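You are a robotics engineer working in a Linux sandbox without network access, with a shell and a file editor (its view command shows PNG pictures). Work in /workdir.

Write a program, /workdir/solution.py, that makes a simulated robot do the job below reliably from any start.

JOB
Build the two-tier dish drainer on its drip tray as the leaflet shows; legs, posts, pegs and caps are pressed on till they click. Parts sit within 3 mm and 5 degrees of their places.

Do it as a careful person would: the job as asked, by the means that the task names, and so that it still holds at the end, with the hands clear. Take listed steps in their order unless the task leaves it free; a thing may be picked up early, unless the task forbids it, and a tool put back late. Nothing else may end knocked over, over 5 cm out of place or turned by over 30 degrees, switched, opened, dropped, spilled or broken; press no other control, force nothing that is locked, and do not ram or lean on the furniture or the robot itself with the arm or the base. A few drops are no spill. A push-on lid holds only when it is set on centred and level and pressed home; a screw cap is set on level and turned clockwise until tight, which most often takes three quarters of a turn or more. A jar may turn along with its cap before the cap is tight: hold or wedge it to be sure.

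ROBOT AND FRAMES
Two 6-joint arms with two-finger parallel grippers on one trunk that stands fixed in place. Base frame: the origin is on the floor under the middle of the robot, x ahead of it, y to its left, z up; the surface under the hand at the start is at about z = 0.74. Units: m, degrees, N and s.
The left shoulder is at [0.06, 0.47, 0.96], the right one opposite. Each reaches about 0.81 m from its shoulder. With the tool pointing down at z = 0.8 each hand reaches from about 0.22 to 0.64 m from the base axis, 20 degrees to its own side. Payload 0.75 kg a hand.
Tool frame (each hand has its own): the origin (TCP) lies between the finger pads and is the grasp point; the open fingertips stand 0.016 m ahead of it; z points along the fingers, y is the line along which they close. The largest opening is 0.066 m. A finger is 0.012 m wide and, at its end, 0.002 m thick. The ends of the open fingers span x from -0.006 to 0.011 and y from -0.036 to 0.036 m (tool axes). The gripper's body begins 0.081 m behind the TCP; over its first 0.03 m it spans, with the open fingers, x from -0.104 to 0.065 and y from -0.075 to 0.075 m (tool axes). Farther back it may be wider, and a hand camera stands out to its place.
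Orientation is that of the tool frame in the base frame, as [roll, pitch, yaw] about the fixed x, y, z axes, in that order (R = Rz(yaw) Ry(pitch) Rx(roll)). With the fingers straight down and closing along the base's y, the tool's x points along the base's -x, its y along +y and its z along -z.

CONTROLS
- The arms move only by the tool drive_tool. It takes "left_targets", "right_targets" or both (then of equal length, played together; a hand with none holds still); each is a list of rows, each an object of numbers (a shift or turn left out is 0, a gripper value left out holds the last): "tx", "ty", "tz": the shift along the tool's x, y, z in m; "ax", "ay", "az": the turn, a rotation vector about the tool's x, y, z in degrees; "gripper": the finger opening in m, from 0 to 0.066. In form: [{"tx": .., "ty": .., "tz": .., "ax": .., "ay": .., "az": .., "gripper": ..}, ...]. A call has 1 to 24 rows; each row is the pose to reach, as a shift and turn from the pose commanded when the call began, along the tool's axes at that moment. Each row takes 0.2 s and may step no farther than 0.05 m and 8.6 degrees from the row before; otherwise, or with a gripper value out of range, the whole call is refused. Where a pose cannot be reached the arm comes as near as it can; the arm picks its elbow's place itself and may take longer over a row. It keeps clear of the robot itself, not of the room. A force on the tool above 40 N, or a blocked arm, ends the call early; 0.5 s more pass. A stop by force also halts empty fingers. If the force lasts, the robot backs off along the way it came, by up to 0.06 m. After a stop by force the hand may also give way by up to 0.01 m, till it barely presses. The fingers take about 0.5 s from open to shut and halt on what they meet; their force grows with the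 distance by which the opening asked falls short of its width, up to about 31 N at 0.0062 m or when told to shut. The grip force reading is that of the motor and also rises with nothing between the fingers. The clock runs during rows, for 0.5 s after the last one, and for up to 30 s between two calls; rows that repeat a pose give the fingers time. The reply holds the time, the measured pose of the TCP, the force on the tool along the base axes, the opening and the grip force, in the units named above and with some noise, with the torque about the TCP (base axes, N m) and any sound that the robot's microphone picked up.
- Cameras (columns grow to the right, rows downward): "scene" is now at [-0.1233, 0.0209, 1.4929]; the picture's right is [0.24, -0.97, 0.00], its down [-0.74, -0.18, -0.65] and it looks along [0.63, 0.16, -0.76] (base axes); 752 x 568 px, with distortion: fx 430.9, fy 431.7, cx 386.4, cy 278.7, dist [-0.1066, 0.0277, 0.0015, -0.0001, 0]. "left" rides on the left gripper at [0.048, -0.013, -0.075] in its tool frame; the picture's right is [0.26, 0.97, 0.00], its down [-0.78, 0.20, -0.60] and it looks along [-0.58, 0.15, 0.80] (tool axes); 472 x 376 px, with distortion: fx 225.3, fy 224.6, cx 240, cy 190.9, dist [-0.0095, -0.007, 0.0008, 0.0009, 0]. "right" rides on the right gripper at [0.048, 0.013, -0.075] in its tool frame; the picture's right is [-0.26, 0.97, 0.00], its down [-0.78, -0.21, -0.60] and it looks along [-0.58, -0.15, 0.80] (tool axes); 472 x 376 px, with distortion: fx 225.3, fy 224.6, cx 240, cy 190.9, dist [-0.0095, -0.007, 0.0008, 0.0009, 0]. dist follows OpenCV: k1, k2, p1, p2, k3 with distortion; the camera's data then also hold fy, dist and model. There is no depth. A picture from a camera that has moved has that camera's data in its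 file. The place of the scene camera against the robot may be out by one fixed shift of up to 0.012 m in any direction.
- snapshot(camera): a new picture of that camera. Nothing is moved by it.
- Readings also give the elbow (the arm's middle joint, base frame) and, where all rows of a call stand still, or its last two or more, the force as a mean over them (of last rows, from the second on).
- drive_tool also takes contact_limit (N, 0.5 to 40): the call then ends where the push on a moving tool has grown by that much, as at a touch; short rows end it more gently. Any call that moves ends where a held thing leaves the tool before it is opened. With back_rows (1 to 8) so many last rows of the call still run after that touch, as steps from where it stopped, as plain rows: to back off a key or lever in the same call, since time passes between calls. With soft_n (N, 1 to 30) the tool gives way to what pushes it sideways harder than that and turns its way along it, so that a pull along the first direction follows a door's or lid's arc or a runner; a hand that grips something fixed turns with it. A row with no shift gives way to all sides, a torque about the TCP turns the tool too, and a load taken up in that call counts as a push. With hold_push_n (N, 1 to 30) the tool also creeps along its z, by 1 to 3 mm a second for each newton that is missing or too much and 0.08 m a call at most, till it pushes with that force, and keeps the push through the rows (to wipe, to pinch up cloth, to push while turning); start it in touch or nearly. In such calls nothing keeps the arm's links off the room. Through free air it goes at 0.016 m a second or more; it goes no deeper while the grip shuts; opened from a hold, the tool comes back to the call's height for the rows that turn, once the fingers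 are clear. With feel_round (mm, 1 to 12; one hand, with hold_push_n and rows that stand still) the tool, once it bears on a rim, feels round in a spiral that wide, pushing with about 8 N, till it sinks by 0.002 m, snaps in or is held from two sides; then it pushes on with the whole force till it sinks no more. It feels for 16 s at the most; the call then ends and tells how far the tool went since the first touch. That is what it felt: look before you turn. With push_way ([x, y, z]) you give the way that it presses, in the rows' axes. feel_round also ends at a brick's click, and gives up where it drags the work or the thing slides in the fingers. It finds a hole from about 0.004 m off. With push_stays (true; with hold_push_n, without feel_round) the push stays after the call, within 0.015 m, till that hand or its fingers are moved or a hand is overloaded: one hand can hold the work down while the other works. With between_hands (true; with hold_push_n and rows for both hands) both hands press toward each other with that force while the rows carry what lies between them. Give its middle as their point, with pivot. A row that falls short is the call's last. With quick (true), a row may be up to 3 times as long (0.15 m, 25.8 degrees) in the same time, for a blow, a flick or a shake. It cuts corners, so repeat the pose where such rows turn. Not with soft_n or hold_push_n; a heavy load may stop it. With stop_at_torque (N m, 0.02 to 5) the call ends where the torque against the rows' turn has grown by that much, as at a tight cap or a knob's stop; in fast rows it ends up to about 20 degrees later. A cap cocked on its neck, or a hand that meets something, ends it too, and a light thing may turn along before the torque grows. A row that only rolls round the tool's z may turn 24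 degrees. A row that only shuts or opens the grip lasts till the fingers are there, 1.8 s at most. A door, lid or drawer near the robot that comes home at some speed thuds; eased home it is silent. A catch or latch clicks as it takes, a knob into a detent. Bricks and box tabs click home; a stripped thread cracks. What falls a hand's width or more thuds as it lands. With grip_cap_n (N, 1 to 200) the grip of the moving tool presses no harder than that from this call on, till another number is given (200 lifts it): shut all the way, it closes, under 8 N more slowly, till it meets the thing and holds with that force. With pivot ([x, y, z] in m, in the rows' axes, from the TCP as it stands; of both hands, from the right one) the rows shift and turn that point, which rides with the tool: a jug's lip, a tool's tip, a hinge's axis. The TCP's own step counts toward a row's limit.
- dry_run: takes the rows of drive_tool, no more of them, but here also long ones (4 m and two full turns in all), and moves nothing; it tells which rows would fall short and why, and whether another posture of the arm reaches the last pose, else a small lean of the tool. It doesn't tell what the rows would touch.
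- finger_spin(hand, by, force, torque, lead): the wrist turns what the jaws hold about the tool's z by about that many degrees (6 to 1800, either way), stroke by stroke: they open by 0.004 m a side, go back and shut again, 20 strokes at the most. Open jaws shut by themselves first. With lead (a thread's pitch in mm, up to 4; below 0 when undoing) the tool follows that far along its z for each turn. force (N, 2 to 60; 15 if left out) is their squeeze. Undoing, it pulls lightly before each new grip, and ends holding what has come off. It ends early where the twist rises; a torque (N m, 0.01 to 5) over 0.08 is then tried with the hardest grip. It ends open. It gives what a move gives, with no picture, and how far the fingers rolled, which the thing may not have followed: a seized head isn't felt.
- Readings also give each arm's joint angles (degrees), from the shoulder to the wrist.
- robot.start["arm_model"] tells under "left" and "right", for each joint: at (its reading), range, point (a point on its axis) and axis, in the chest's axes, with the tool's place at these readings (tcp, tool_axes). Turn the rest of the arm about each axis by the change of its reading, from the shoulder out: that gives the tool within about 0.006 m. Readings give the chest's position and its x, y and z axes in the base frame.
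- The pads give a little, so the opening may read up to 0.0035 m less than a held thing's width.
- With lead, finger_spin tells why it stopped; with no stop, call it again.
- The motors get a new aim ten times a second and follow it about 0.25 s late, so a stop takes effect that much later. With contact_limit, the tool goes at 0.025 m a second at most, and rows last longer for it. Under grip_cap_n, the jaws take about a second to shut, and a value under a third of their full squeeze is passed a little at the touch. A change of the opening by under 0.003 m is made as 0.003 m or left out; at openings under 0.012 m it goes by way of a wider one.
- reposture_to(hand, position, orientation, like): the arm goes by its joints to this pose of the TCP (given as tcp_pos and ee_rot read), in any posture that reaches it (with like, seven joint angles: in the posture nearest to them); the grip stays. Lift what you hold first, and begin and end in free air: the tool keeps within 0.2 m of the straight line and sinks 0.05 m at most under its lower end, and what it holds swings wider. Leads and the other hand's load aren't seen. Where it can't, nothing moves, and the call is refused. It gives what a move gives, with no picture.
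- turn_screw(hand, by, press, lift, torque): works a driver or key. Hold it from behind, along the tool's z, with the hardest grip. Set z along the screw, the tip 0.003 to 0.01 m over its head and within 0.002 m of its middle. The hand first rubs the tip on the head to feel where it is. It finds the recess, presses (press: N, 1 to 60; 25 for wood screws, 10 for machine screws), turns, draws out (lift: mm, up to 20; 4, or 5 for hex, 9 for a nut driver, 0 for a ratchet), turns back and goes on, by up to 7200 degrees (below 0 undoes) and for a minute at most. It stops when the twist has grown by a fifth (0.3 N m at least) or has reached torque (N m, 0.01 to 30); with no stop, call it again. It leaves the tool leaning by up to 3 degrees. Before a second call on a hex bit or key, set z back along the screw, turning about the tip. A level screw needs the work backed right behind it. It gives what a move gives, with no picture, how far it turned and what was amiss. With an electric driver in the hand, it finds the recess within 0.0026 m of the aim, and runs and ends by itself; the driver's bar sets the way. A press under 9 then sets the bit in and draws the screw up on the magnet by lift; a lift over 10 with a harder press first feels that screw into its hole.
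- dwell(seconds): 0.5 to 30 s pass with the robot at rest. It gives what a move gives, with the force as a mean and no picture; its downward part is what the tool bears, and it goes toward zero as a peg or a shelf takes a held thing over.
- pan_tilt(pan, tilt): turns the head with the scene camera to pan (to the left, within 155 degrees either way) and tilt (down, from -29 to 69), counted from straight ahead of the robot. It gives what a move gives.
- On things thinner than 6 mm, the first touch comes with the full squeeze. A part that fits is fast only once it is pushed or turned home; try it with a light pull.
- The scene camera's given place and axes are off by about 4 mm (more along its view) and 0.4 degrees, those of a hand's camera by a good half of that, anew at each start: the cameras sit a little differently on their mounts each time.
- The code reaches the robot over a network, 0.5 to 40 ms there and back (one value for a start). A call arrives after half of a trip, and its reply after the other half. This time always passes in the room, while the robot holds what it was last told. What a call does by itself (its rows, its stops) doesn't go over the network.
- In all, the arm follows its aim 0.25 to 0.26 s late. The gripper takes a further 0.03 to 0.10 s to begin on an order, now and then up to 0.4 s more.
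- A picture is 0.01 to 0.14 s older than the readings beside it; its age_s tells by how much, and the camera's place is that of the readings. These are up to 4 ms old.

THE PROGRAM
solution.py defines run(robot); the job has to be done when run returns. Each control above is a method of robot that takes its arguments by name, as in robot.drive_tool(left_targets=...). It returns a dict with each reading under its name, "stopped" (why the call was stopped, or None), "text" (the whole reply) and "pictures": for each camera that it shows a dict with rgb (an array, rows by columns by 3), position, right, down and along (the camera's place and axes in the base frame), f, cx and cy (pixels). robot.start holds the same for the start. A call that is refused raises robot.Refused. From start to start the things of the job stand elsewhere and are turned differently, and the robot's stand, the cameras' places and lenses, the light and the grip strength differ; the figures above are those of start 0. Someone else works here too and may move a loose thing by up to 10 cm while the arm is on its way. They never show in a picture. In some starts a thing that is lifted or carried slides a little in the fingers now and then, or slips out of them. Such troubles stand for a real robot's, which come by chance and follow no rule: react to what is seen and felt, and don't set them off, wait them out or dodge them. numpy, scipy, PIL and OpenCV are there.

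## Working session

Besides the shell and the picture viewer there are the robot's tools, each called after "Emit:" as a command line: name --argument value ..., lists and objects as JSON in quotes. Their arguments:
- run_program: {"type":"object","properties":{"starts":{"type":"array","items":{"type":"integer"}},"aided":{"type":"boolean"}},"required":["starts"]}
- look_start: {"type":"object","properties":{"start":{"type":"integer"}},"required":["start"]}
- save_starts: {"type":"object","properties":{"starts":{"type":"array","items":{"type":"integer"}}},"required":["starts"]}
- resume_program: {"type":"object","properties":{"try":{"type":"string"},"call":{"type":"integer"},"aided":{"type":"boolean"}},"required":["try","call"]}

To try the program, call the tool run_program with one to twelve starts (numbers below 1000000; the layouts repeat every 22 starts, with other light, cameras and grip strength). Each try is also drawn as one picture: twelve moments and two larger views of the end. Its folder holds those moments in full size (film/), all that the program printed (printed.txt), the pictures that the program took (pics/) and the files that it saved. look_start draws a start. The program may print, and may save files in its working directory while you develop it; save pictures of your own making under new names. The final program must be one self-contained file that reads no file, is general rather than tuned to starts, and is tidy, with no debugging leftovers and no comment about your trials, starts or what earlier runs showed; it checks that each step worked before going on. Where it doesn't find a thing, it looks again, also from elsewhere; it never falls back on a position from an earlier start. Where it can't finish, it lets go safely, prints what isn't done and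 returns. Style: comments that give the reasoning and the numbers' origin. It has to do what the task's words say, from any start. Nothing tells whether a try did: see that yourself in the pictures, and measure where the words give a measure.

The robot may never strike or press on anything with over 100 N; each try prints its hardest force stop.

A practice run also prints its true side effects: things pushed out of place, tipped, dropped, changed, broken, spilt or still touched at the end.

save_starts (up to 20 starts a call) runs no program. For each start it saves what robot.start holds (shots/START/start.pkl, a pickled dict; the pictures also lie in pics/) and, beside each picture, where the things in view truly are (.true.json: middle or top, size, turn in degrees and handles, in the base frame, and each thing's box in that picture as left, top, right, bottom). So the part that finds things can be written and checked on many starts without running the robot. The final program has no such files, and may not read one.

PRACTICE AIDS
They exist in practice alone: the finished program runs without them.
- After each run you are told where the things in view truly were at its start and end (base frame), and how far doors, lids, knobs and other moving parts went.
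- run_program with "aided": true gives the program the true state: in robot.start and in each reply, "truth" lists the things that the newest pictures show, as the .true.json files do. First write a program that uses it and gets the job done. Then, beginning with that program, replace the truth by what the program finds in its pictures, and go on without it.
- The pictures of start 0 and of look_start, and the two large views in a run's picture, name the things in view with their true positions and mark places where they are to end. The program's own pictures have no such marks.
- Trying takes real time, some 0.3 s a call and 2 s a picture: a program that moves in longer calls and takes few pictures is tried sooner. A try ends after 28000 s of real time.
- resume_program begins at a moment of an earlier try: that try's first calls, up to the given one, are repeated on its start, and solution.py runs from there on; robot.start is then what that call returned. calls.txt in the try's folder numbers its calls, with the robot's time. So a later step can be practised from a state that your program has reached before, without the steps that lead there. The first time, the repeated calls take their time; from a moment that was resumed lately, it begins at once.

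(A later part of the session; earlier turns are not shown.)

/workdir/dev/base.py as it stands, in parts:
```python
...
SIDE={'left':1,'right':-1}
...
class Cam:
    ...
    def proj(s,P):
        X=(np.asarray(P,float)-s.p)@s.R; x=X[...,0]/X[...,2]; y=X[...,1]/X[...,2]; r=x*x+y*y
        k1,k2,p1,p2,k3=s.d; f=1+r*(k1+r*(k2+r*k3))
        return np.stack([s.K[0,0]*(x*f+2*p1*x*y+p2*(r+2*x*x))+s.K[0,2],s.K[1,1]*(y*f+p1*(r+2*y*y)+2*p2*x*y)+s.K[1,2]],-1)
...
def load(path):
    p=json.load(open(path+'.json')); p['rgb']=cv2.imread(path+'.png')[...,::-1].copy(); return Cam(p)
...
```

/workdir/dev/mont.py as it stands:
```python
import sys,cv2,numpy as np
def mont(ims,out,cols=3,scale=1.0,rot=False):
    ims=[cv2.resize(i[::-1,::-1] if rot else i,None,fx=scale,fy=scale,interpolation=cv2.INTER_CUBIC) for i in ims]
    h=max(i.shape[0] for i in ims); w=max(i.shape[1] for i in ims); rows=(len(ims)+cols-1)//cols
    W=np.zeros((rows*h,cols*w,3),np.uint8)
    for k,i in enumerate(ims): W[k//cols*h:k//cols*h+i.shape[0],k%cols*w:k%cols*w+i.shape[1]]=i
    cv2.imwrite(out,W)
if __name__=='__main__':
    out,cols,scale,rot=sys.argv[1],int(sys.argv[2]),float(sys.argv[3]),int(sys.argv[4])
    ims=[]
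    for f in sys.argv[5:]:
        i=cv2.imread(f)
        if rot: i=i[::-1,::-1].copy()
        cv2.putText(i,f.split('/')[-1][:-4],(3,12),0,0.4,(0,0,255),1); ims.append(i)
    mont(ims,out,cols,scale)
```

View /tmp/a.png

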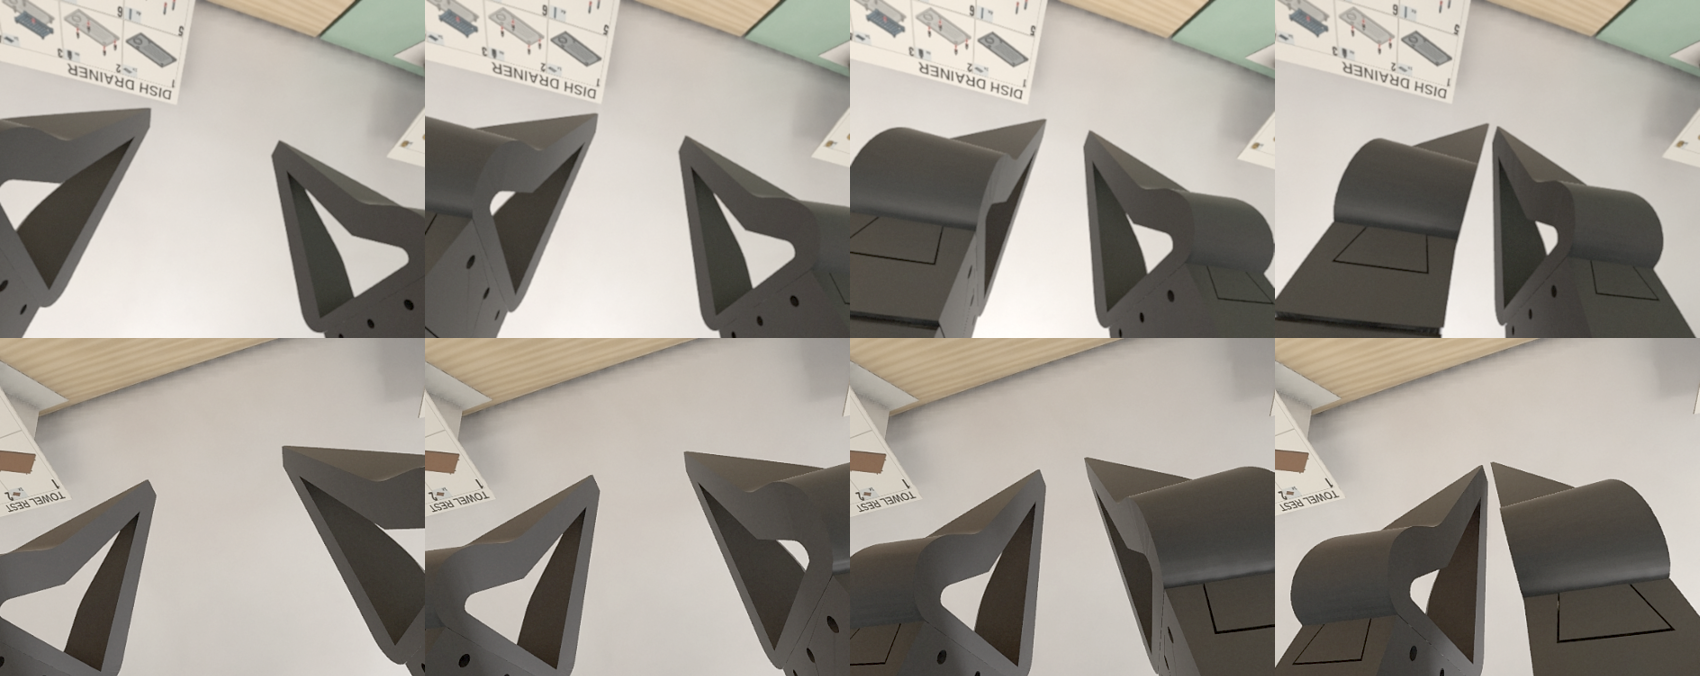

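```bash
cd /workdir/dev; cat > fitfinger.py <<'E'
from base import *
from scipy.optimize import least_squares
from mont import mont
import glob
# nominal mount: mean over shots
Ts={h:[] for h in SIDE}
for st in range(22):
    d=pickle.load(open(f'../shots/{st}/start.pkl','rb'))
    for h in SIDE:
        c=Cam(d['pictures'][h]); p=np.array(d[h+'_tcp_pos']);R=Rot.from_euler('xyz',d[h+'_ee_rot'],degrees=True).as_matrix()
        Ts[h].append(np.r_[R.T@(c.p-p),Rot.from_matrix(R.T@c.R).as_rotvec(degrees=True)])
M={}
for h in SIDE:
    a=np.array(Ts[h]); print(h,a.mean(0).round(5),a.std(0).round(5)); M[h]=a.mean(0)
def cam(h,off=0):
    c=Cam(d['pictures'][h]); c.p=M[h][:3]+off; c.R=Rot.from_rotvec(M[h][3:],degrees=True).as_matrix(); return c
c=cam('left')
def tri(a,b,g):
    f=lambda x:np.r_[c.proj(x+[0,g/2,0])-a,c.proj((x+[0,g/2,0])*[1,-1,1])-b]
    r=least_squares(f,np.array([0,0,0.])); print(r.x.round(4),r.fun.round(1)); return r.x
tri([310,157],[167,120],.0659);tri([302,174],[168,140],.0659);tri([339,355],[61,336],.0659)
tri([397,213],[114,154],.0039);tri([421,298],[67,247],.0039)
tri([(1532-1275)/.9,182/.9],[(1480-1275)/.9,168/.9],.0039)
tri([(1143-850)/.9,181/.9],[(1012-850)/.9,158/.9],.0218)
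tri([(1237-850)/.9,200/.9],[(903-850)/.9,128/.9],.0218)
for st in (0,1,4,8):
  L=pickle.load(open(f'../runs/006_start{st}/log.pkl','rb'))
  print(st,[ (l['cam'],np.round(Rot.from_euler('xyz',l['read'][l['cam']+'_ee_rot'],degrees=True).as_matrix().T@(l['pic']['position']-l['read'][l['cam']+'_tcp_pos'])*1e3,1).tolist()) for l in L if l['tag']=='finger'][::2])
E
python3 fitfinger.py
```

```text
left [ 4.779000e-02 -1.261000e-02 -7.479000e-02 -3.117044e+01 -2.397329e+01
  7.243713e+01] [0.00069 0.00049 0.00026 0.06926 0.05448 0.05809]
right [ 4.776000e-02  1.272000e-02 -7.427000e-02 -2.569171e+01 -3.336466e+01
  1.007866e+02] [0.00056 0.00056 0.00016 0.06121 0.05485 0.06622]
[0.0041 0.0034 0.0288] [ 0.2 -0.8 -0.2  0.7]
[-0.0034  0.0011  0.0234] [ 0.3 -1.3 -0.3  1.2]
[-0.0339  0.0114 -0.0478] [-0.5  5.3  0.6 -4.4]
[ 0.0237  0.0281 -0.0377] [-0.4  1.6  0.3 -1.3]
[ 0.017   0.0281 -0.0538] [-0.3  1.9  0.2 -1.5]
[ 0.0166  0.0055 -0.0314] [ 0.3 -1.6 -0.3  1.6]
[ 0.0164  0.0081 -0.0289] [-0.6  2.9  0.6 -2.6]
[ 0.0232  0.0289 -0.0373] [-0.1  0.6  0.1 -0.5]
0 [('left', [48.1, -12.9, -75.2]), ('left', [48.1, -13.1, -75.3]), ('right', [48.5, 12.1, -75.0]), ('right', [48.4, 12.6, -75.1])]
1 [('left', [47.4, -12.4, -74.5]), ('left', [47.4, -12.5, -74.4]), ('right', [47.8, 13.0, -74.2]), ('right', [48.1, 13.0, -74.2])]
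4 [('left', [47.5, -12.2, -74.3]), ('left', [47.5, -12.1, -74.6]), ('right', [48.1, 13.1, -74.0]), ('right', [47.8, 13.2, -74.4])]
8 [('left', [48.1, -12.5, -75.3]), ('left', [48.5, -12.5, -75.3]), ('right', [48.6, 12.9, -75.3]), ('right', [48.4, 12.6, -75.2])]
```

```bash
cd /workdir/dev; cat > fitfinger2.py <<'E'
from base import *
from scipy.optimize import least_squares
from mont import mont
from scipy import ndimage
obs=[]
for k,st in enumerate((0,1,4,8)):
  L=pickle.load(open(f'../runs/006_start{st}/log.pkl','rb'))
  for l in L:
    if l['tag']!='finger': continue
    h=l['cam']; c=Cam(l['pic']); R=Rot.from_euler('xyz',l['read'][h+'_ee_rot'],degrees=True).as_matrix()
    c.p=np.array([.048,-.013*SIDE[h],-.075]); c.R=R.T@c.R
    g=cv2.GaussianBlur(l['pic']['rgb'].astype(np.float32).mean(2),(0,0),0.7)
    big=cv2.resize(g,None,fx=3,fy=3,interpolation=cv2.INTER_LINEAR)
    m=(big<0.5*(40+np.median(g[150:300,225:240][g[150:300,225:240]>90]) if l['read'][h+'_opening']>.02 else 40+np.percentile(g[60:110],60))).astype(np.uint8)
    n,lab=cv2.connectedComponents(m); ids=set(lab[-1])|set(lab[600:,0])|set(lab[600:,-1]); m=np.isin(lab,[i for i in ids if i])
    cs,_=cv2.findContours(m.astype(np.uint8),cv2.RETR_EXTERNAL,cv2.CHAIN_APPROX_NONE)
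    pts=(np.vstack([x[:,0] for x in cs])+.5)/3-.5
    pts=pts[(pts[:,0]>2)&(pts[:,0]<469)&(pts[:,1]<373)][::18]
    obs.append((2*k+(h=='right'),c,l['read'][h+'_opening'],pts,l['pic']['rgb']))
pickle.dump(obs,open('/tmp/fobs.pkl','wb'))
def hulls(v):
    A,B,C,D,E,F=v[:18].reshape(6,3)
    cx,cz,r,y0,y1=v[18:23]; a=np.linspace(0,2*np.pi,16,endpoint=False)
    cyl=np.array([[cx+r*np.cos(t),y,cz+r*np.sin(t)] for t in a for y in(y0,y1)])
    G,H,I=v[23:32].reshape(3,3)
    base=np.array([G,[G[0],y0,G[2]],H,[H[0],y0,H[2]],I,C])
    return [np.array([A,B,C,D,E,F]),cyl,base]
v0=np.array([.006,0,.016,-.002,0,.016,-.025,0,-.05, .012,.022,-.035, .017,.002,-.03, -.02,0,-.06, .015,-.045,.011,.003,.026, .018,.026,-.055, .02,.026,-.078, -.015,0,-.075])
def sd(c,P,pts):
    uv=c.proj(P); i=cv2.convexHull(uv.astype(np.float32),returnPoints=False)[:,0]; a=uv[i]; e=np.roll(a,-1,0)-a
    n=np.c_[e[:,1],-e[:,0]]/np.linalg.norm(e,axis=1)[:,None]
    return (pts@n.T-(a*n).sum(1)).max(1)
def polys(x,k,c,g):
    c.p=np.array([.048,np.sign(c.p[1])*.013,-.075])+x[32+3*k:35+3*k]
    return [(H+[0,g/2,0])*[1,s,1] for H in hulls(x) for s in(1,-1)]
def res(x):
    out=[]
    for k,c,g,pts,_ in obs:
        out.append(np.min([sd(c,P,pts) for P in polys(x,k,c,g)],0))
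    return np.concatenate(out+[x[32:]/0.0003,(x[:32]-v0)/0.005])
x=np.r_[v0,np.zeros(24)]
for fs in (10,2,1):
    r=least_squares(res,x,loss='soft_l1',f_scale=fs,x_scale=0.001,max_nfev=25); x=r.x; print(np.median(abs(r.fun)),np.percentile(abs(r.fun),95))
np.set_printoptions(suppress=True,linewidth=150)
print((x[:18].reshape(-1,3)*1e3).round(1),(x[18:23]*1e3).round(1),(x[23:32]*1e3).round(1),(x[32:].reshape(-1,3)*1e3).round(1))
ims=[]
for k,c,g,pts,im in obs[8:16]:
    im=(255*(im[...,::-1]/255)**.6).astype(np.uint8).copy()
    for P in polys(x,k,c,g): cv2.polylines(im,[cv2.convexHull(c.proj(P).round().astype(np.int32))],True,(0,0,255))
    ims.append(im)
mont(ims,'/tmp/a.png',4,.9)
E
time python3 fitfinger2.py
```

```text
0.9886470914300389 11.979214878390682
0.6117086247429846 12.08312349199979
0.5926110758076959 12.07335052947931
[[ 10.4   0.1  15.3]
 [ -0.1   0.   16.8]
 [-22.1  21.5 -36.3]
 [ 15.6  22.3 -21.2]
 [ 13.9   5.1 -37.4]
 [-27.1   7.7 -60.3]] [ 20.1 -49.7   8.9   7.9  26.1] [ 22.9  31.1 -66.2  22.9  31.1 -66.2 -95.   21.5  29.5] [[ 1.3  1.4 -3.1]
 [-0.5 -0.4  0.9]
 [ 1.7  2.2 -1.7]
 [-1.1  2.3  2.2]
 [ 1.   0.5  1. ]
 [-1.8 -0.3 -0.5]
 [ 2.7  3.4  0.8]
 [-2.2 -2.2  0.8]]
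real	0m49.462s
user	0m55.951s
sys	0m0.140s
```

View /tmp/a.png

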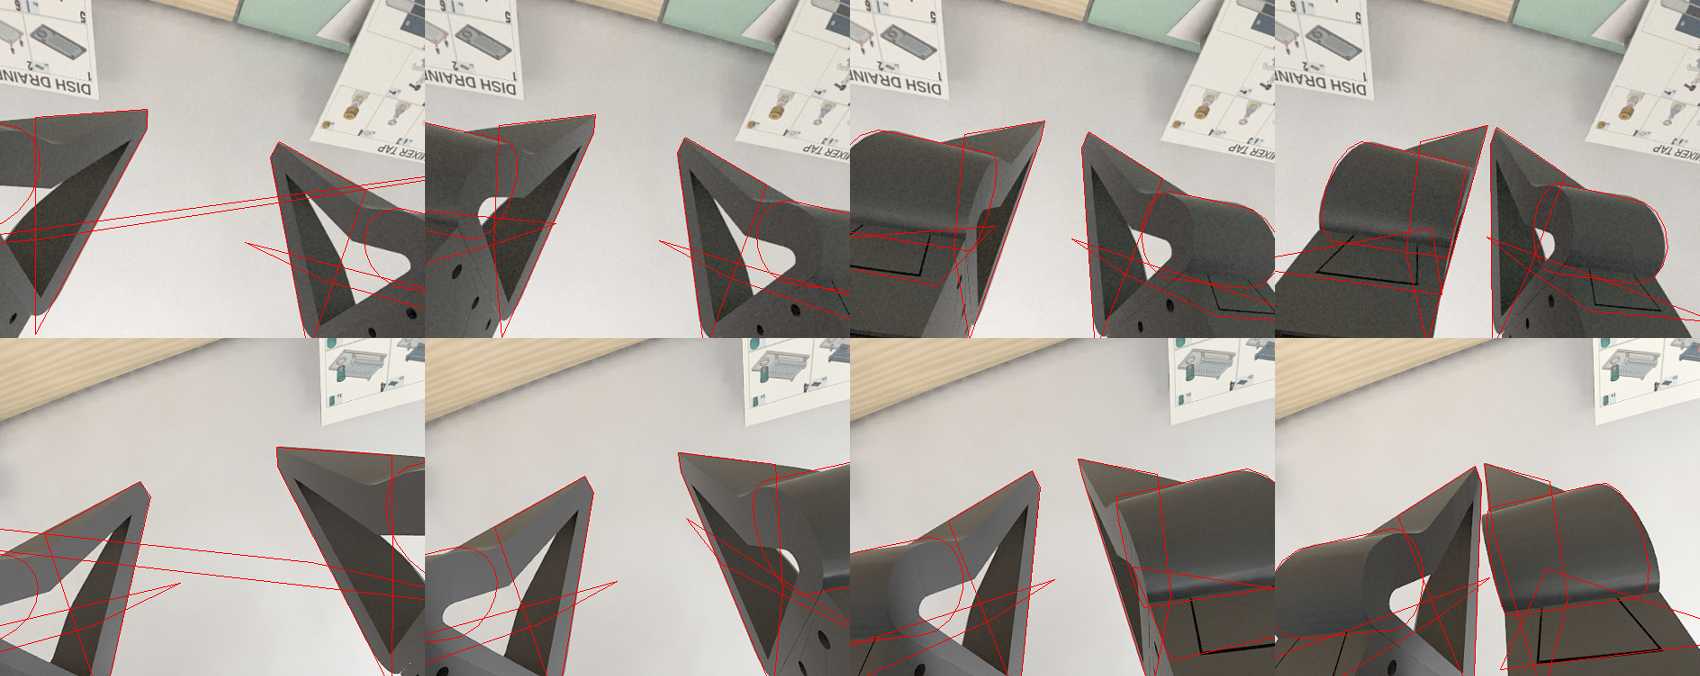

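```bash
mkdir -p /workdir/src; cd /workdir/src; cat > a_geometry.py <<'E'
import itertools

import cv2
import numpy as np
from scipy import ndimage
from scipy.optimize import least_squares
from scipy.spatial import cKDTree
from scipy.spatial.transform import Rotation

MM = 0.001
DEG = np.pi / 180
UP = np.array([0.0, 0.0, 1.0])


# ---------------------------------------------------------------- poses (4 x 4 matrices)

def unit(v):
    v = np.asarray(v, float)
    return v / np.linalg.norm(v, axis=-1, keepdims=True)


def turn(axis, degrees):
    """Rotation matrix about "x", "y" or "z"."""
    c, s = np.cos(degrees * DEG), np.sin(degrees * DEG)
    return np.array({"x": [[1, 0, 0], [0, c, -s], [0, s, c]],
                     "y": [[c, 0, s], [0, 1, 0], [-s, 0, c]],
                     "z": [[c, -s, 0], [s, c, 0], [0, 0, 1]]}[axis], float)


def pose(p=(0, 0, 0), R=np.eye(3)):
    T = np.eye(4)
    T[:3, :3], T[:3, 3] = R, p
    return T


def inv(T):
    return pose(-T[:3, :3].T @ T[:3, 3], T[:3, :3].T)


def apply(T, points):
    return np.asarray(points, float) @ T[:3, :3].T + T[:3, 3]


def shifted(T, by):
    return pose(T[:3, 3] + by, T[:3, :3])


def from_six(v):
    """Pose from a shift and a rotation vector (radians)."""
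    return pose(v[:3], cv2.Rodrigues(np.array(v[3:], float))[0])


def to_six(T):
    return np.r_[T[:3, 3], Rotation.from_matrix(T[:3, :3]).as_rotvec()]


def heading(v):
    return np.arctan2(v[1], v[0]) / DEG


def level(degrees):
    """Level unit vector with this heading."""
    return np.array([np.cos(degrees * DEG), np.sin(degrees * DEG), 0.0])


def wrap(degrees, period=360):
    return (degrees + period / 2) % period - period / 2


def angle(a, b):
    return np.arccos(np.clip(unit(a) @ unit(b), -1, 1)) / DEG


def swing(a, b):
    """The shortest rotation that takes direction a to direction b."""
    axis = np.cross(unit(a), unit(b))
    return from_six(np.r_[0, 0, 0, axis / max(np.linalg.norm(axis), 1e-12) * angle(a, b) * DEG])[:3, :3]
E
cat > b_shapes.py <<'E'
# ---------------------------------------------------------------- shapes

class Shape:
    """What a camera can see of a part: straight edges, and bodies of revolution about z.

    rounds: (x, y, profile), the profile a list of (radius, z) that runs up the outside.
    boxes: (low corner, high corner); they only hide what lies behind them.
    """

    def __init__(self, lines=(), rounds=(), boxes=()):
        self.lines = np.array(lines, float).reshape(-1, 2, 3) * MM
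        self.rounds = [(np.array([x, y, 0.0]) * MM, np.array(p, float) * MM) for x, y, p in rounds]
        self.boxes = np.array(boxes, float).reshape(-1, 2, 3) * MM
        self.drums = np.array([(c[0], c[1], min(a[0], b[0]), a[1], b[1]) for c, p in self.rounds
                               for a, b in zip(p, p[1:]) if b[1] - a[1] > MM]).reshape(-1, 5)

    def edges(self, eye, focal, spacing=4.0):
        """Points and tangents on the edges that face the eye, about `spacing` pixels apart."""
        points, tangents = [np.zeros((0, 3))], [np.zeros((0, 3))]

        def straight(a, b):
            far = max(np.linalg.norm((a + b) / 2 - eye), 0.05)
            seen = np.linalg.norm(np.cross(b - a, unit((a + b) / 2 - eye))) * focal / far
            n = int(min(seen / spacing + 0.5, 70))
            points.append(a + (np.arange(n)[:, None] + 0.5) / max(n, 1) * (b - a))
            tangents.append(np.tile(unit(b - a), (n, 1)))

        for a, b in self.lines:
            straight(a, b)
        for centre, profile in self.rounds:
            e = eye - centre
            run = np.diff(profile, axis=0)
            normal = unit(run[:, ::-1] * (1, -1))
            reach = np.hypot(e[0], e[1])
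            # A face is seen where normal_r * reach * cos(bearing) exceeds this.
            limit = normal[:, 0] * profile[:-1, 0] + normal[:, 1] * (profile[:-1, 1] - e[2])
            for i in range(len(run)):
                if abs(limit[i]) < normal[i, 0] * reach:
                    for side in (1, -1):
                        out = level(heading(e) + side * np.arccos(limit[i] / normal[i, 0] / reach) / DEG)
                        straight(*(centre + r * out + z * UP for r, z in profile[i:i + 2]))
            for i in range(1, len(run)):
                r, z = profile[i]
                far = max(np.linalg.norm(e - z * UP), 0.03)
                n = int(np.clip(2 * np.pi * r * focal / far / spacing * 1.3, 8, 80))
                a = np.arange(n) * 2 * np.pi / n
                out = np.c_[np.cos(a), np.sin(a), np.zeros(n)]
                below, above = (normal[k, 0] * (out @ e) > limit[k] for k in (i - 1, i))
                crease = normal[i - 1] @ normal[i] < 0.6
                keep = (below != above) | (crease & below)
                points.append((centre + r * out + z * UP)[keep])
                tangents.append(np.cross(UP, out)[keep])
        return np.vstack(points), np.vstack(tangents)

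    def hides(self, eye, points, grow=-0.3 * MM):
        """Which of these points lie behind the shape (or inside it), seen from the eye."""
        ray = points - eye
        ray[np.abs(ray) < 1e-9] = 1e-9
        hidden = np.zeros(len(points), bool)
        if len(self.boxes):
            a = (self.boxes[:, None, 0] - grow - eye) / ray
            b = (self.boxes[:, None, 1] + grow - eye) / ray
            enter, leave = np.minimum(a, b).max(2), np.maximum(a, b).min(2)
            hidden |= ((enter < leave) & (enter < 1) & (leave > 0)).any(0)
        if len(self.drums):
            off = eye[:2] - self.drums[:, :2]
            qa, qb = (ray[:, :2] ** 2).sum(1), off @ ray[:, :2].T
            root = qb ** 2 - qa * ((off ** 2).sum(1) - (self.drums[:, 2] + grow) ** 2)[:, None]
            half = np.sqrt(np.maximum(root, 0))
            a = (self.drums[:, 3:4] - grow - eye[2]) / ray[:, 2]
            b = (self.drums[:, 4:5] + grow - eye[2]) / ray[:, 2]
            enter = np.maximum((-qb - half) / qa, np.minimum(a, b))
            leave = np.minimum((half - qb) / qa, np.maximum(a, b))
            hidden |= ((enter < leave) & (enter < 1) & (leave > 0)).any(0)
        return hidden


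def rectangle(x, y, z):
    corners = [(x, y, z), (-x, y, z), (-x, -y, z), (x, -y, z)]
    return [(a, b) for a, b in zip(corners, corners[1:] + corners[:1])]


def walls(x, y, thick, z0, z1):
    """Four walls round a rectangle whose outer half sizes are x and y."""
    return [((-x, y - thick, z0), (x, y, z1)), ((-x, -y, z0), (x, thick - y, z1)),
            ((x - thick, -y, z0), (x, y, z1)), ((-x, -y, z0), (thick - x, y, z1))]


def spigot(radius, z0, z1, chamfer=1.5):
    return [(radius, z0), (radius, z1 - chamfer), (radius - chamfer, z1), (0, z1)]
E
cat > c_vision.py <<'E'
# ---------------------------------------------------------------- pictures

def hull_of_finger():
    """One finger as convex pieces (tool axes, y from its pad), fitted to its outline."""
    wedge = [(10.4, 0, 15.3), (0, 0, 16.8), (-22, 21.5, -36), (15.6, 22.3, -21), (14, 5, -37), (-27, 7.7, -60)]
    a = np.arange(12) * np.pi / 6
    knuckle = [(20 + 9 * np.cos(t), y, -49.7 + 9 * np.sin(t)) for t in a for y in (7.5, 26.1)]
    root = [(24, 7.5, -52), (24, 27, -52), (28, 7.5, -70), (28, 27, -70), (-27, 8, -60), (-25, 9, -80),
            (-22, 27, -50), (14, 5, -37)]
    return [np.array(piece) * MM for piece in (wedge, knuckle, root)]


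FINGER = hull_of_finger()


class View:
    """One picture with its lens; all geometry in it is in the camera's own frame."""

    def __init__(self, picture):
        self.rgb = np.ascontiguousarray(picture["rgb"], np.uint8)
        self.focal = np.array([picture["f"], picture.get("fy", picture["f"])])
        self.centre = np.array([picture["cx"], picture["cy"]])
        self.lens = np.array(picture.get("dist", np.zeros(5)), float)
        u, _, v = np.linalg.svd(np.array([picture[k] for k in ("right", "down", "along")], float).T)
        self.pose = pose(picture["position"], u @ v)
        self.free = np.ones(self.rgb.shape[:2], np.uint8)
        self.tree = None

    def project(self, points):
        x, y = np.moveaxis(points[..., :2] / np.maximum(points[..., 2:], 1e-3), -1, 0)
        r = np.minimum(x * x + y * y, 3.0)
        k1, k2, p1, p2, k3 = self.lens
        bend = 1 + r * (k1 + r * (k2 + r * k3))
        return np.stack([x * bend + 2 * p1 * x * y + p2 * (r + 2 * x * x),
                         y * bend + 2 * p2 * x * y + p1 * (r + 2 * y * y)], -1) * self.focal + self.centre

    def rays(self, pixels):
        K = np.array([[self.focal[0], 0, self.centre[0]], [0, self.focal[1], self.centre[1]], [0, 0, 1]])
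        xy = cv2.undistortPoints(np.array(pixels, float).reshape(-1, 1, 2), K, self.lens)[:, 0]
        return np.c_[xy, np.ones(len(xy))]

    def on_level(self, pixels, z):
        """Where these pixels lie (base frame) if they are at height z."""
        rays = self.rays(pixels) @ self.pose[:3, :3].T
        return self.pose[:3, 3] + rays * (z - self.pose[2, 3]) / np.minimum(rays[:, 2:], -1e-3)

    def cover(self, points, margin=3):
        """Marks the convex body with these corners as hiding what is behind it."""
        points = points[points[:, 2] > 0.004]
        if len(points) > 2:
            hull = cv2.convexHull(np.clip(self.project(points), -3000, 3000).round().astype(np.int32))
            cv2.fillConvexPoly(self.free, hull, 0)
            cv2.polylines(self.free, [hull], True, 0, 2 * margin)

    def shows(self, points):
        u, v = self.project(points).round().astype(int).T
        rows, columns = self.free.shape
        inside = (points[:, 2] > 0.01) & (u > 2) & (v > 2) & (u < columns - 3) & (v < rows - 3)
        return inside & (self.free[np.clip(v, 0, rows - 1), np.clip(u, 0, columns - 1)] > 0)

    def find_edges(self):
        """Edge points to a fraction of a pixel, indexed by place and direction."""
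        if self.tree is not None:
            return
        # The root lifts the dark tones, in which legs and fingers differ.
        image = cv2.GaussianBlur(255 * (self.rgb.astype(np.float32) / 255) ** 0.75, (0, 0), 0.8)
        gx, gy = (cv2.Scharr(image, cv2.CV_32F, *d) / 32 for d in ((1, 0), (0, 1)))
        xx, xy, yy = (gx * gx).mean(2), (gx * gy).mean(2), (gy * gy).mean(2)
        way = 0.5 * np.arctan2(2 * xy, xx - yy)
        size = np.sqrt(0.5 * (xx + yy + np.hypot(xx - yy, 2 * xy)))
        noise = max(float(np.percentile(size, 25)), 0.35)
        dx, dy = (np.int16(64 * size * f(way)) for f in (np.cos, np.sin))
        v, u = np.nonzero(cv2.Canny(dx, dy, 64 * 2.2 * noise, 64 * 4.5 * noise, L2gradient=True))
        way = way[v, u]
        normal = np.c_[np.cos(way), np.sin(way)]
        before, after = (ndimage.map_coordinates(size, [v + s * normal[:, 1], u + s * normal[:, 0]], order=1)
                         for s in (-1, 1))
        peak = 0.5 * (before - after) / np.minimum(before + after - 2 * size[v, u], -1e-6)
        self.edge_at = np.c_[u, v] + np.clip(peak, -0.7, 0.7)[:, None] * normal
        self.edge_normal, self.edge_size = normal, size[v, u]
        self.tree = cKDTree(self.keys(self.edge_at, normal))

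    @staticmethod
    def keys(pixels, normal):
        """Ten degrees between two edges' directions count as much as two pixels between them."""
        return np.c_[pixels, 6 * (normal[:, 0] ** 2 - normal[:, 1] ** 2), 12 * normal[:, 0] * normal[:, 1]]

    def outline(self, T, points, tangents):
        """Pixels and unit normals of edge points whose frame has pose T."""
        pixels = self.project(apply(T, points))
        along = self.project(apply(T, points + 1e-4 * tangents)) - pixels
        return pixels, unit(along[:, ::-1] * (1, -1) + 1e-12)

    def visible(self, T, parts, blockers=(), spacing=4.0):
        """The edges to be seen of parts [(shape, pose in the frame T)], in that frame.

        blockers: (shape, pose in the camera's frame) of other things that may be in the way.
        """
        found = []
        for shape, where in parts:
            points, tangents = shape.edges(inv(T @ where)[:3, 3], self.focal[0], spacing)
            found.append(np.c_[apply(where, points), tangents @ where[:3, :3].T])
        found = np.vstack(found)
        found = found[self.shows(apply(T, found[:, :3]))]
        for shape, where, grow in ([(s, T @ w, -0.3 * MM) for s, w in parts]
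                                   + [(s, w, 1.5 * MM) for s, w in blockers]):
            back = inv(where)
            found = found[~shape.hides(back[:3, 3], apply(back @ T, found[:, :3]), grow)]
        return found[:, :3], found[:, 3:]

    def match(self, T, points, tangents, within):
        """For each edge point the distance to the picture's nearest like edge, and its slope by T."""
        pixels, normal = self.outline(T, points, tangents)
        gap, index = self.tree.query(self.keys(pixels, normal), distance_upper_bound=within + 2.5)
        found = np.isfinite(gap)
        index = np.where(found, index, 0)
        error = np.where(found, ((self.edge_at[index] - pixels) * normal).sum(1), 1e3)
        seen = apply(T, points)
        pull = normal * self.focal / seen[:, 2:]
        pull = np.c_[pull, -(pull * seen[:, :2]).sum(1) / seen[:, 2]] @ T[:3, :3]
        return error, np.c_[pull, np.cross(points, pull)]

    def settle(self, T, points, tangents, prior, widths):
        """Gauss-Newton on the edges' distances, with a Tukey weight that narrows step by step."""
        expected, stiffness = prior
        for width in widths:
            error, slope = self.match(T, points, tangents, width)
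            weight = np.maximum(1 - (error / width) ** 2, 0) ** 2
            # Neighbouring points err alike, so each counts as if it were good to 1 pixel only.
            known = (slope.T * weight) @ slope
            step = np.linalg.solve(known + stiffness, slope.T @ (weight * error)
                                   - stiffness @ to_six(inv(expected) @ T))
            T = T @ from_six(step)
        return T, known, np.exp(-0.5 * (error / 0.8) ** 2)

    def fit(self, parts, expected, spread, blockers=(), tries=6, search=None):
        """Fits the pose of parts in the camera's frame to the picture's edges.

        spread: covariance of the shift and turn by which `expected` may be off, in its own axes.
        Returns the pose, the information that the picture gave, the share of the edges that
        were found in it and the number that should have been.
        """
        self.find_edges()
        spread = np.diag(np.square(spread)) if np.ndim(spread) == 1 else spread
        prior = (expected, np.linalg.inv(spread))
        points, tangents = self.visible(expected, parts, blockers)
        if len(points) < 12:
            return Fit(expected, np.zeros((6, 6)), 0.0, len(points))
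        few = slice(None, None, max(1, len(points) // 150))
        best = []
        for T in self.guesses(expected, spread, points[few], tangents[few], tries):
            T, _, hits = self.settle(T, points[few], tangents[few], prior, (6, 5, 4, 3, 2.5, 2))
            off = to_six(inv(expected) @ T)
            best.append((hits.mean() - 0.003 * off @ prior[1] @ off, T))
        T = max(best, key=lambda b: b[0])[1]
        for widths in ((3, 2.5, 2), (2, 1.6, 1.6, 1.6)):
            points, tangents = self.visible(T, parts, blockers, 3.0)
            if len(points) < 12:
                return Fit(expected, np.zeros((6, 6)), 0.0, len(points))
            T, known, hits = self.settle(T, points, tangents, prior, widths)
        return Fit(T, known, hits.mean(), len(points))

    def guesses(self, expected, spread, points, tangents, count):
        """Starting poses: the likeliest ways to be off, each scored by the edges that it meets."""
        pixels, normal = self.outline(expected, points, tangents)
        root = np.linalg.cholesky(spread)
        moves = np.array([self.project(apply(expected @ from_six(1e-2 * v), points)) - pixels
                          for v in root.T]) * 1e2
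        ways, sizes, _ = np.linalg.svd(moves.reshape(6, -1) / np.sqrt(len(points)), full_matrices=False)
        # A grid about 3.5 pixels fine, out to 2.5 standard deviations, along the main ways.
        fine = max(3.5, (np.prod(np.maximum(5 * sizes[:4], 3.5)) / 2500) ** 0.25)
        axes = [np.arange(-(n := int(2.5 * s / fine)), n + 1) * fine / s for s in sizes[:4]]
        grid = np.array(list(itertools.product(*axes))) @ ways[:, :4].T
        grid = grid[np.linalg.norm(grid, axis=1) < 3.2]
        moved = pixels + np.einsum("gk,knd->gnd", grid, moves)
        bins = np.round(np.arctan2(normal[:, 1], normal[:, 0]) / np.pi * 8).astype(int) % 8
        rows, columns = self.free.shape
        near = self.nearness()[bins, np.clip(moved[..., 1].round().astype(int), 0, rows - 1),
                               np.clip(moved[..., 0].round().astype(int), 0, columns - 1)]
        score = near.mean(1) - 0.004 * (grid ** 2).sum(1)
        chosen = []
        for i in np.argsort(-score)[:200]:
            if all(np.abs(moved[i] - moved[k]).mean() > 2.0 for k in chosen):
                chosen.append(i)
                if len(chosen) == count:
                    break
        return [expected] + [expected @ from_six(root @ grid[i]) for i in chosen]

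    def nearness(self):
        """For eight directions, how near each pixel is to a clear edge of that direction (0 to 1)."""
        if not hasattr(self, "near"):
            way = np.arctan2(self.edge_normal[:, 1], self.edge_normal[:, 0]) / DEG
            u, v = np.clip(self.edge_at.round().astype(int), 0, np.array(self.free.shape[::-1]) - 1).T
            self.near = np.zeros((8,) + self.free.shape, np.float32)
            for k in range(8):
                chosen = np.abs(wrap(way - 22.5 * k, 180)) < 18
                np.maximum.at(self.near[k], (v[chosen], u[chosen]), np.minimum(self.edge_size[chosen] / 6, 1))
                wide = cv2.dilate(self.near[k], np.ones((3, 3), np.uint8))
                self.near[k] = cv2.GaussianBlur(wide, (0, 0), 1.2)
        return self.near


class Fit:
    def __init__(self, T, known, share, count):
        self.pose, self.known, self.share, self.count = T, known, share, count
E
cat > ../dev/lib.py <<'E'
import glob,pickle,json,sys,time
for _f in sorted(glob.glob('/workdir/src/*.py')): exec(compile(open(_f).read(),_f,'exec'))
from mont import mont
np.set_printoptions(suppress=True,linewidth=170,precision=2)
def draw(v,T,parts,im=None,col=(0,0,255),s=2,blockers=()):
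    if im is None: im=cv2.resize(v.rgb[...,::-1],None,fx=s,fy=s,interpolation=cv2.INTER_CUBIC)
    P,t=v.visible(T,parts,blockers,2.5)
    for u in v.project(apply(T,P)): 
        x,y=np.round((u+.5)*s-.5).astype(int); im[y:y+1+(s>2),x:x+1+(s>2)]=col
    return im
E
cat > ../dev/models0.py <<'E'
from lib import *
def tray(d):
    X,Y,H,W,F=d['X'],d['Y'],d['H'],d['W'],d['F']
    lines=rectangle(X,Y,H)+rectangle(X-W,Y-W,H)+rectangle(X,Y,0)+rectangle(X-W,Y-W,F)
    stud=[(d['fr'],F),(d['fr'],d['fh'])]+spigot(d['sr'],d['fh'],d['sh'],d['ch'])
    rounds=[(d['sx']+a*d['a'],b*d['b'],stud) for a in(1,-1) for b in (1,-1)]
    rounds.append((d['rx'],0,[(d['ro']+5,F),(d['ro'],F),(d['ro'],d['rh']),(d['ri'],d['rh']),(d['ri'],F)]))
    return Shape(lines,rounds,walls(X,Y,W,0,H)+[((-X,-Y,0),(X,Y,F))])
TRAY0=dict(X=165,Y=86,H=14,W=3,F=4,fr=12,fh=8,sr=6,sh=22,ch=1.5,sx=-34,a=110,b=65,rx=125,ro=30,ri=26,rh=16)
def readpose(r,h): return pose(r[h+'_tcp_pos'],Rotation.from_euler('xyz',r[h+'_ee_rot'],degrees=True).as_matrix())
def mkview(l,off=np.zeros(3)):
    v=View(l['pic']); h=l['cam']
    if h!='scene':
        v.tool=readpose(l['read'],h); v.mount=inv(v.tool)@v.pose; v.mount[:3,3]+=off; g=l['read'][h+'_opening']
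        for P in FINGER:
            for s in(1,-1): v.cover(apply(inv(v.mount),(P+[0,g/2,0])*[1,s,1]),7)
    return v
def truthpose(truth,name):
    t=[t for t in truth if t['name']==name][0]
    return pose(t['centre'][:2]+[t['foot_top_z'][0]],turn('z',t['yaw']))
def spread_of(T,about,sp,sa):
    # covariance in T's axes of a motion about the point `about` (in T's frame)
    A=np.eye(6); A[:3,3:]=np.cross(np.eye(3),about).T*-1*-1
    A[:3,3:]=np.array([[0,-about[2],about[1]],[about[2],0,-about[0]],[-about[1],about[0],0]])
    return A@np.diag([sp**2]*3+[(sa*DEG)**2]*3)@A.T
E
cd ../dev; cat > t1.py <<'E'
from models0 import *
L=pickle.load(open('../runs/006_start0/log.pkl','rb'))
W=truthpose([l for l in L if l['cam']=='scene'][0]['truth'],'drip tray'); S=[(tray(TRAY0),np.eye(4))]
ims=[]
for l in [l for l in L if l['tag']=='cal'][::3][:6]:
    v=mkview(l); T=inv(v.pose)@W; t=time.time()
    f=v.fit(S,T,spread_of(T,(inv(W)@v.tool)[:3,3],.005,2.5),tries=10)
    true=W@inv(f.pose)@inv(v.mount); e=to_six(inv(v.tool)@true)
    print(l['cam'],round(f.share,2),f.count,e[:3]*1e3,e[3:]/DEG,round(time.time()-t,2))
    im=draw(v,T,S,col=(255,0,0)); ims.append(draw(v,f.pose,S,im)[:500])
mont(ims,'/tmp/a.png',2,0.9)
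E
python3 t1.py
```

```text
left 0.66 778 [-3.07  3.44 -1.09] [-1.53 -0.8   0.46] 0.12
left 0.71 507 [-1.47  2.9  -2.49] [ 0.14 -1.66  0.46] 0.09
left 0.73 621 [ 0.04  2.8  -1.96] [-1.61 -0.45  0.34] 0.08
left 0.7 548 [ 4.01 -3.14 -3.5 ] [ 1.06 -1.19  0.16] 0.09
right 0.78 720 [1.22 1.55 2.61] [-1.04 -0.44 -0.01] 0.08
right 0.73 725 [ 0.54 -0.4   2.32] [-0.88  1.41  0.11] 0.08
```

View /tmp/a.png

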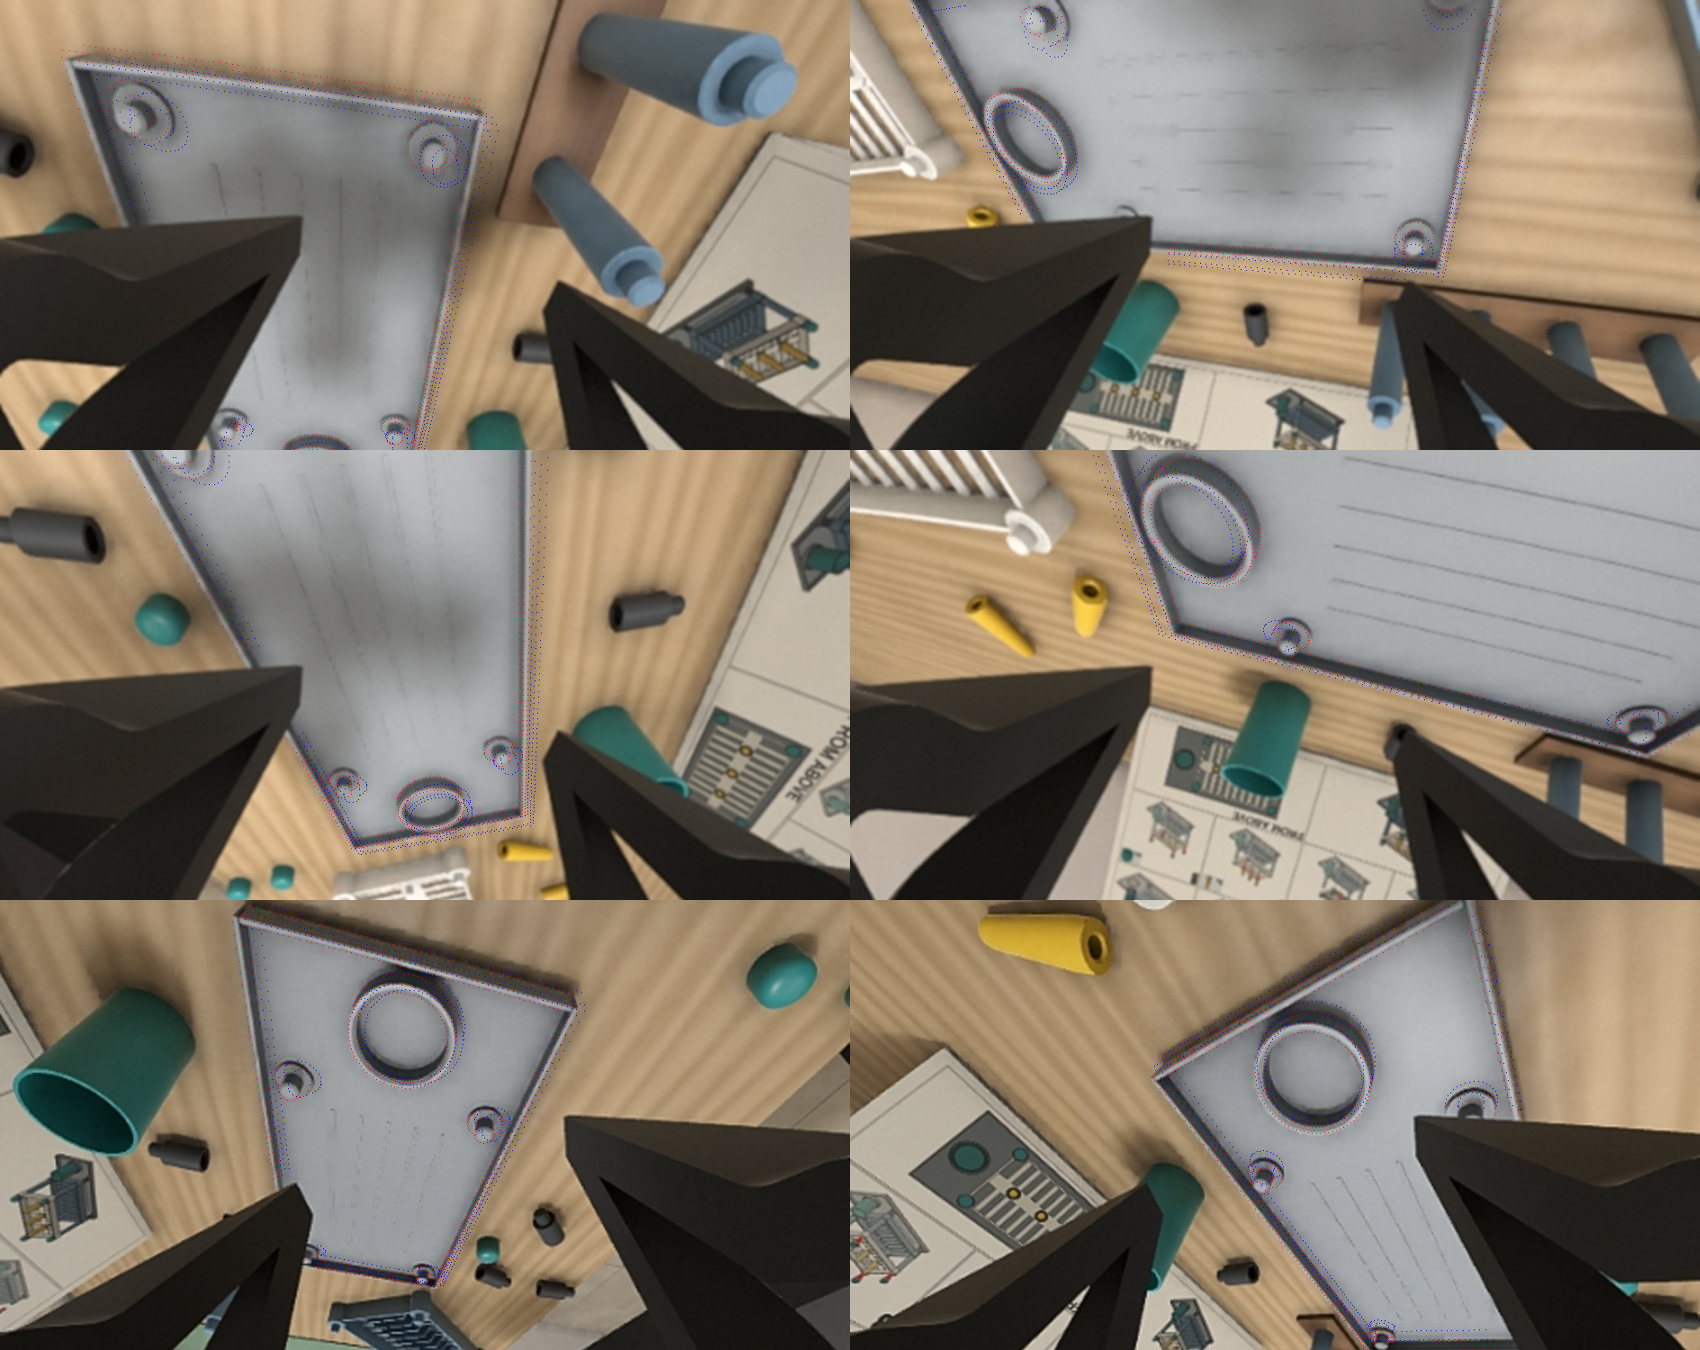

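```bash
cd /workdir/dev; cat > dims.py <<'E'
from models0 import *
def refine(make,d,items,free,steps=(1,0.5,0.25,0.25),sig=0.7):
    # items: [view, T(camera frame), spread]
    def score(d):
        S=[(make(d),np.eye(4))]; tot=n=0
        for v,T,_ in items:
            P,t=v.visible(T,S,(),3.0)
            if len(P)<5: continue
            e,_=v.match(T,P,t,4); tot+=np.exp(-.5*(e/sig)**2).mean(); n+=1
        return tot/n
    for st in steps:
        for k in free:
            b=score(d)
            for sg in (1,-1):
                while True:
                    e=dict(d); e[k]+=sg*st; s=score(e)
                    if s>b+1e-4: b,d=s,e
                    else: break
        for it in items: it[1]=it[0].fit([(make(d),np.eye(4))],it[1],it[2],tries=1).pose
        print(round(b,3),d,flush=True)
    return d
def collect(files,name,S,tags=None,minshare=.5,mincount=150,maxd=.3):
    items=[]
    for fn in files:
        L=pickle.load(open(fn,'rb')); tr=[l for l in L if l['cam']=='scene'][0]['truth']
        W=truthpose(tr,name)
        for l in L:
            if l['cam']=='scene' or (tags and l['tag'] not in tags): continue
            v=mkview(l); T=inv(v.pose)@W
            if np.linalg.norm(T[:3,3])>maxd: continue
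            sp=spread_of(T,(inv(W)@v.tool)[:3,3],.005,2)
            f=v.fit([(S,np.eye(4))],T,sp,tries=8)
            if f.share>minshare and f.count>mincount: items.append([v,f.pose,sp])
    return items
if __name__=='__main__':
    items=collect(['../runs/005_start0/log.pkl','../runs/006_start0/log.pkl','../runs/006_start4/log.pkl'],'drip tray',tray(TRAY0),maxd=.26); print(len(items))
    d=refine(tray,TRAY0,items[:24],[k for k in TRAY0 if k not in('X',)])
    ims=[draw(v,T,[(tray(d),np.eye(4))],s=3)[:600] for v,T,_ in items[1:4]]
    mont(ims,'/tmp/a.png',1,1)
E
time python3 dims.py
```

```text
12
0.692 {'X': 165, 'Y': 86, 'H': 14, 'W': 3, 'F': 4, 'fr': 12, 'fh': 8, 'sr': 6, 'sh': 19, 'ch': 1.5, 'sx': -34, 'a': 110, 'b': 65, 'rx': 125, 'ro': 30, 'ri': 25, 'rh': 16}
0.699 {'X': 165, 'Y': 86, 'H': 14, 'W': 3, 'F': 3.5, 'fr': 12, 'fh': 8, 'sr': 6, 'sh': 19, 'ch': 1.5, 'sx': -34, 'a': 110, 'b': 65, 'rx': 125, 'ro': 30, 'ri': 25, 'rh': 16.5}
0.709 {'X': 165, 'Y': 86, 'H': 14, 'W': 3, 'F': 3.5, 'fr': 12, 'fh': 7.75, 'sr': 6, 'sh': 19.25, 'ch': 1.5, 'sx': -34.25, 'a': 110, 'b': 65, 'rx': 125, 'ro': 30, 'ri': 25.25, 'rh': 16.5}
0.71 {'X': 165, 'Y': 86, 'H': 14, 'W': 3, 'F': 3.5, 'fr': 12, 'fh': 7.75, 'sr': 6, 'sh': 19.25, 'ch': 1.75, 'sx': -34.5, 'a': 110, 'b': 65, 'rx': 125, 'ro': 30, 'ri': 25.25, 'rh': 16.5}
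real	0m14.503s
user	0m14.525s
sys	0m0.192s
```

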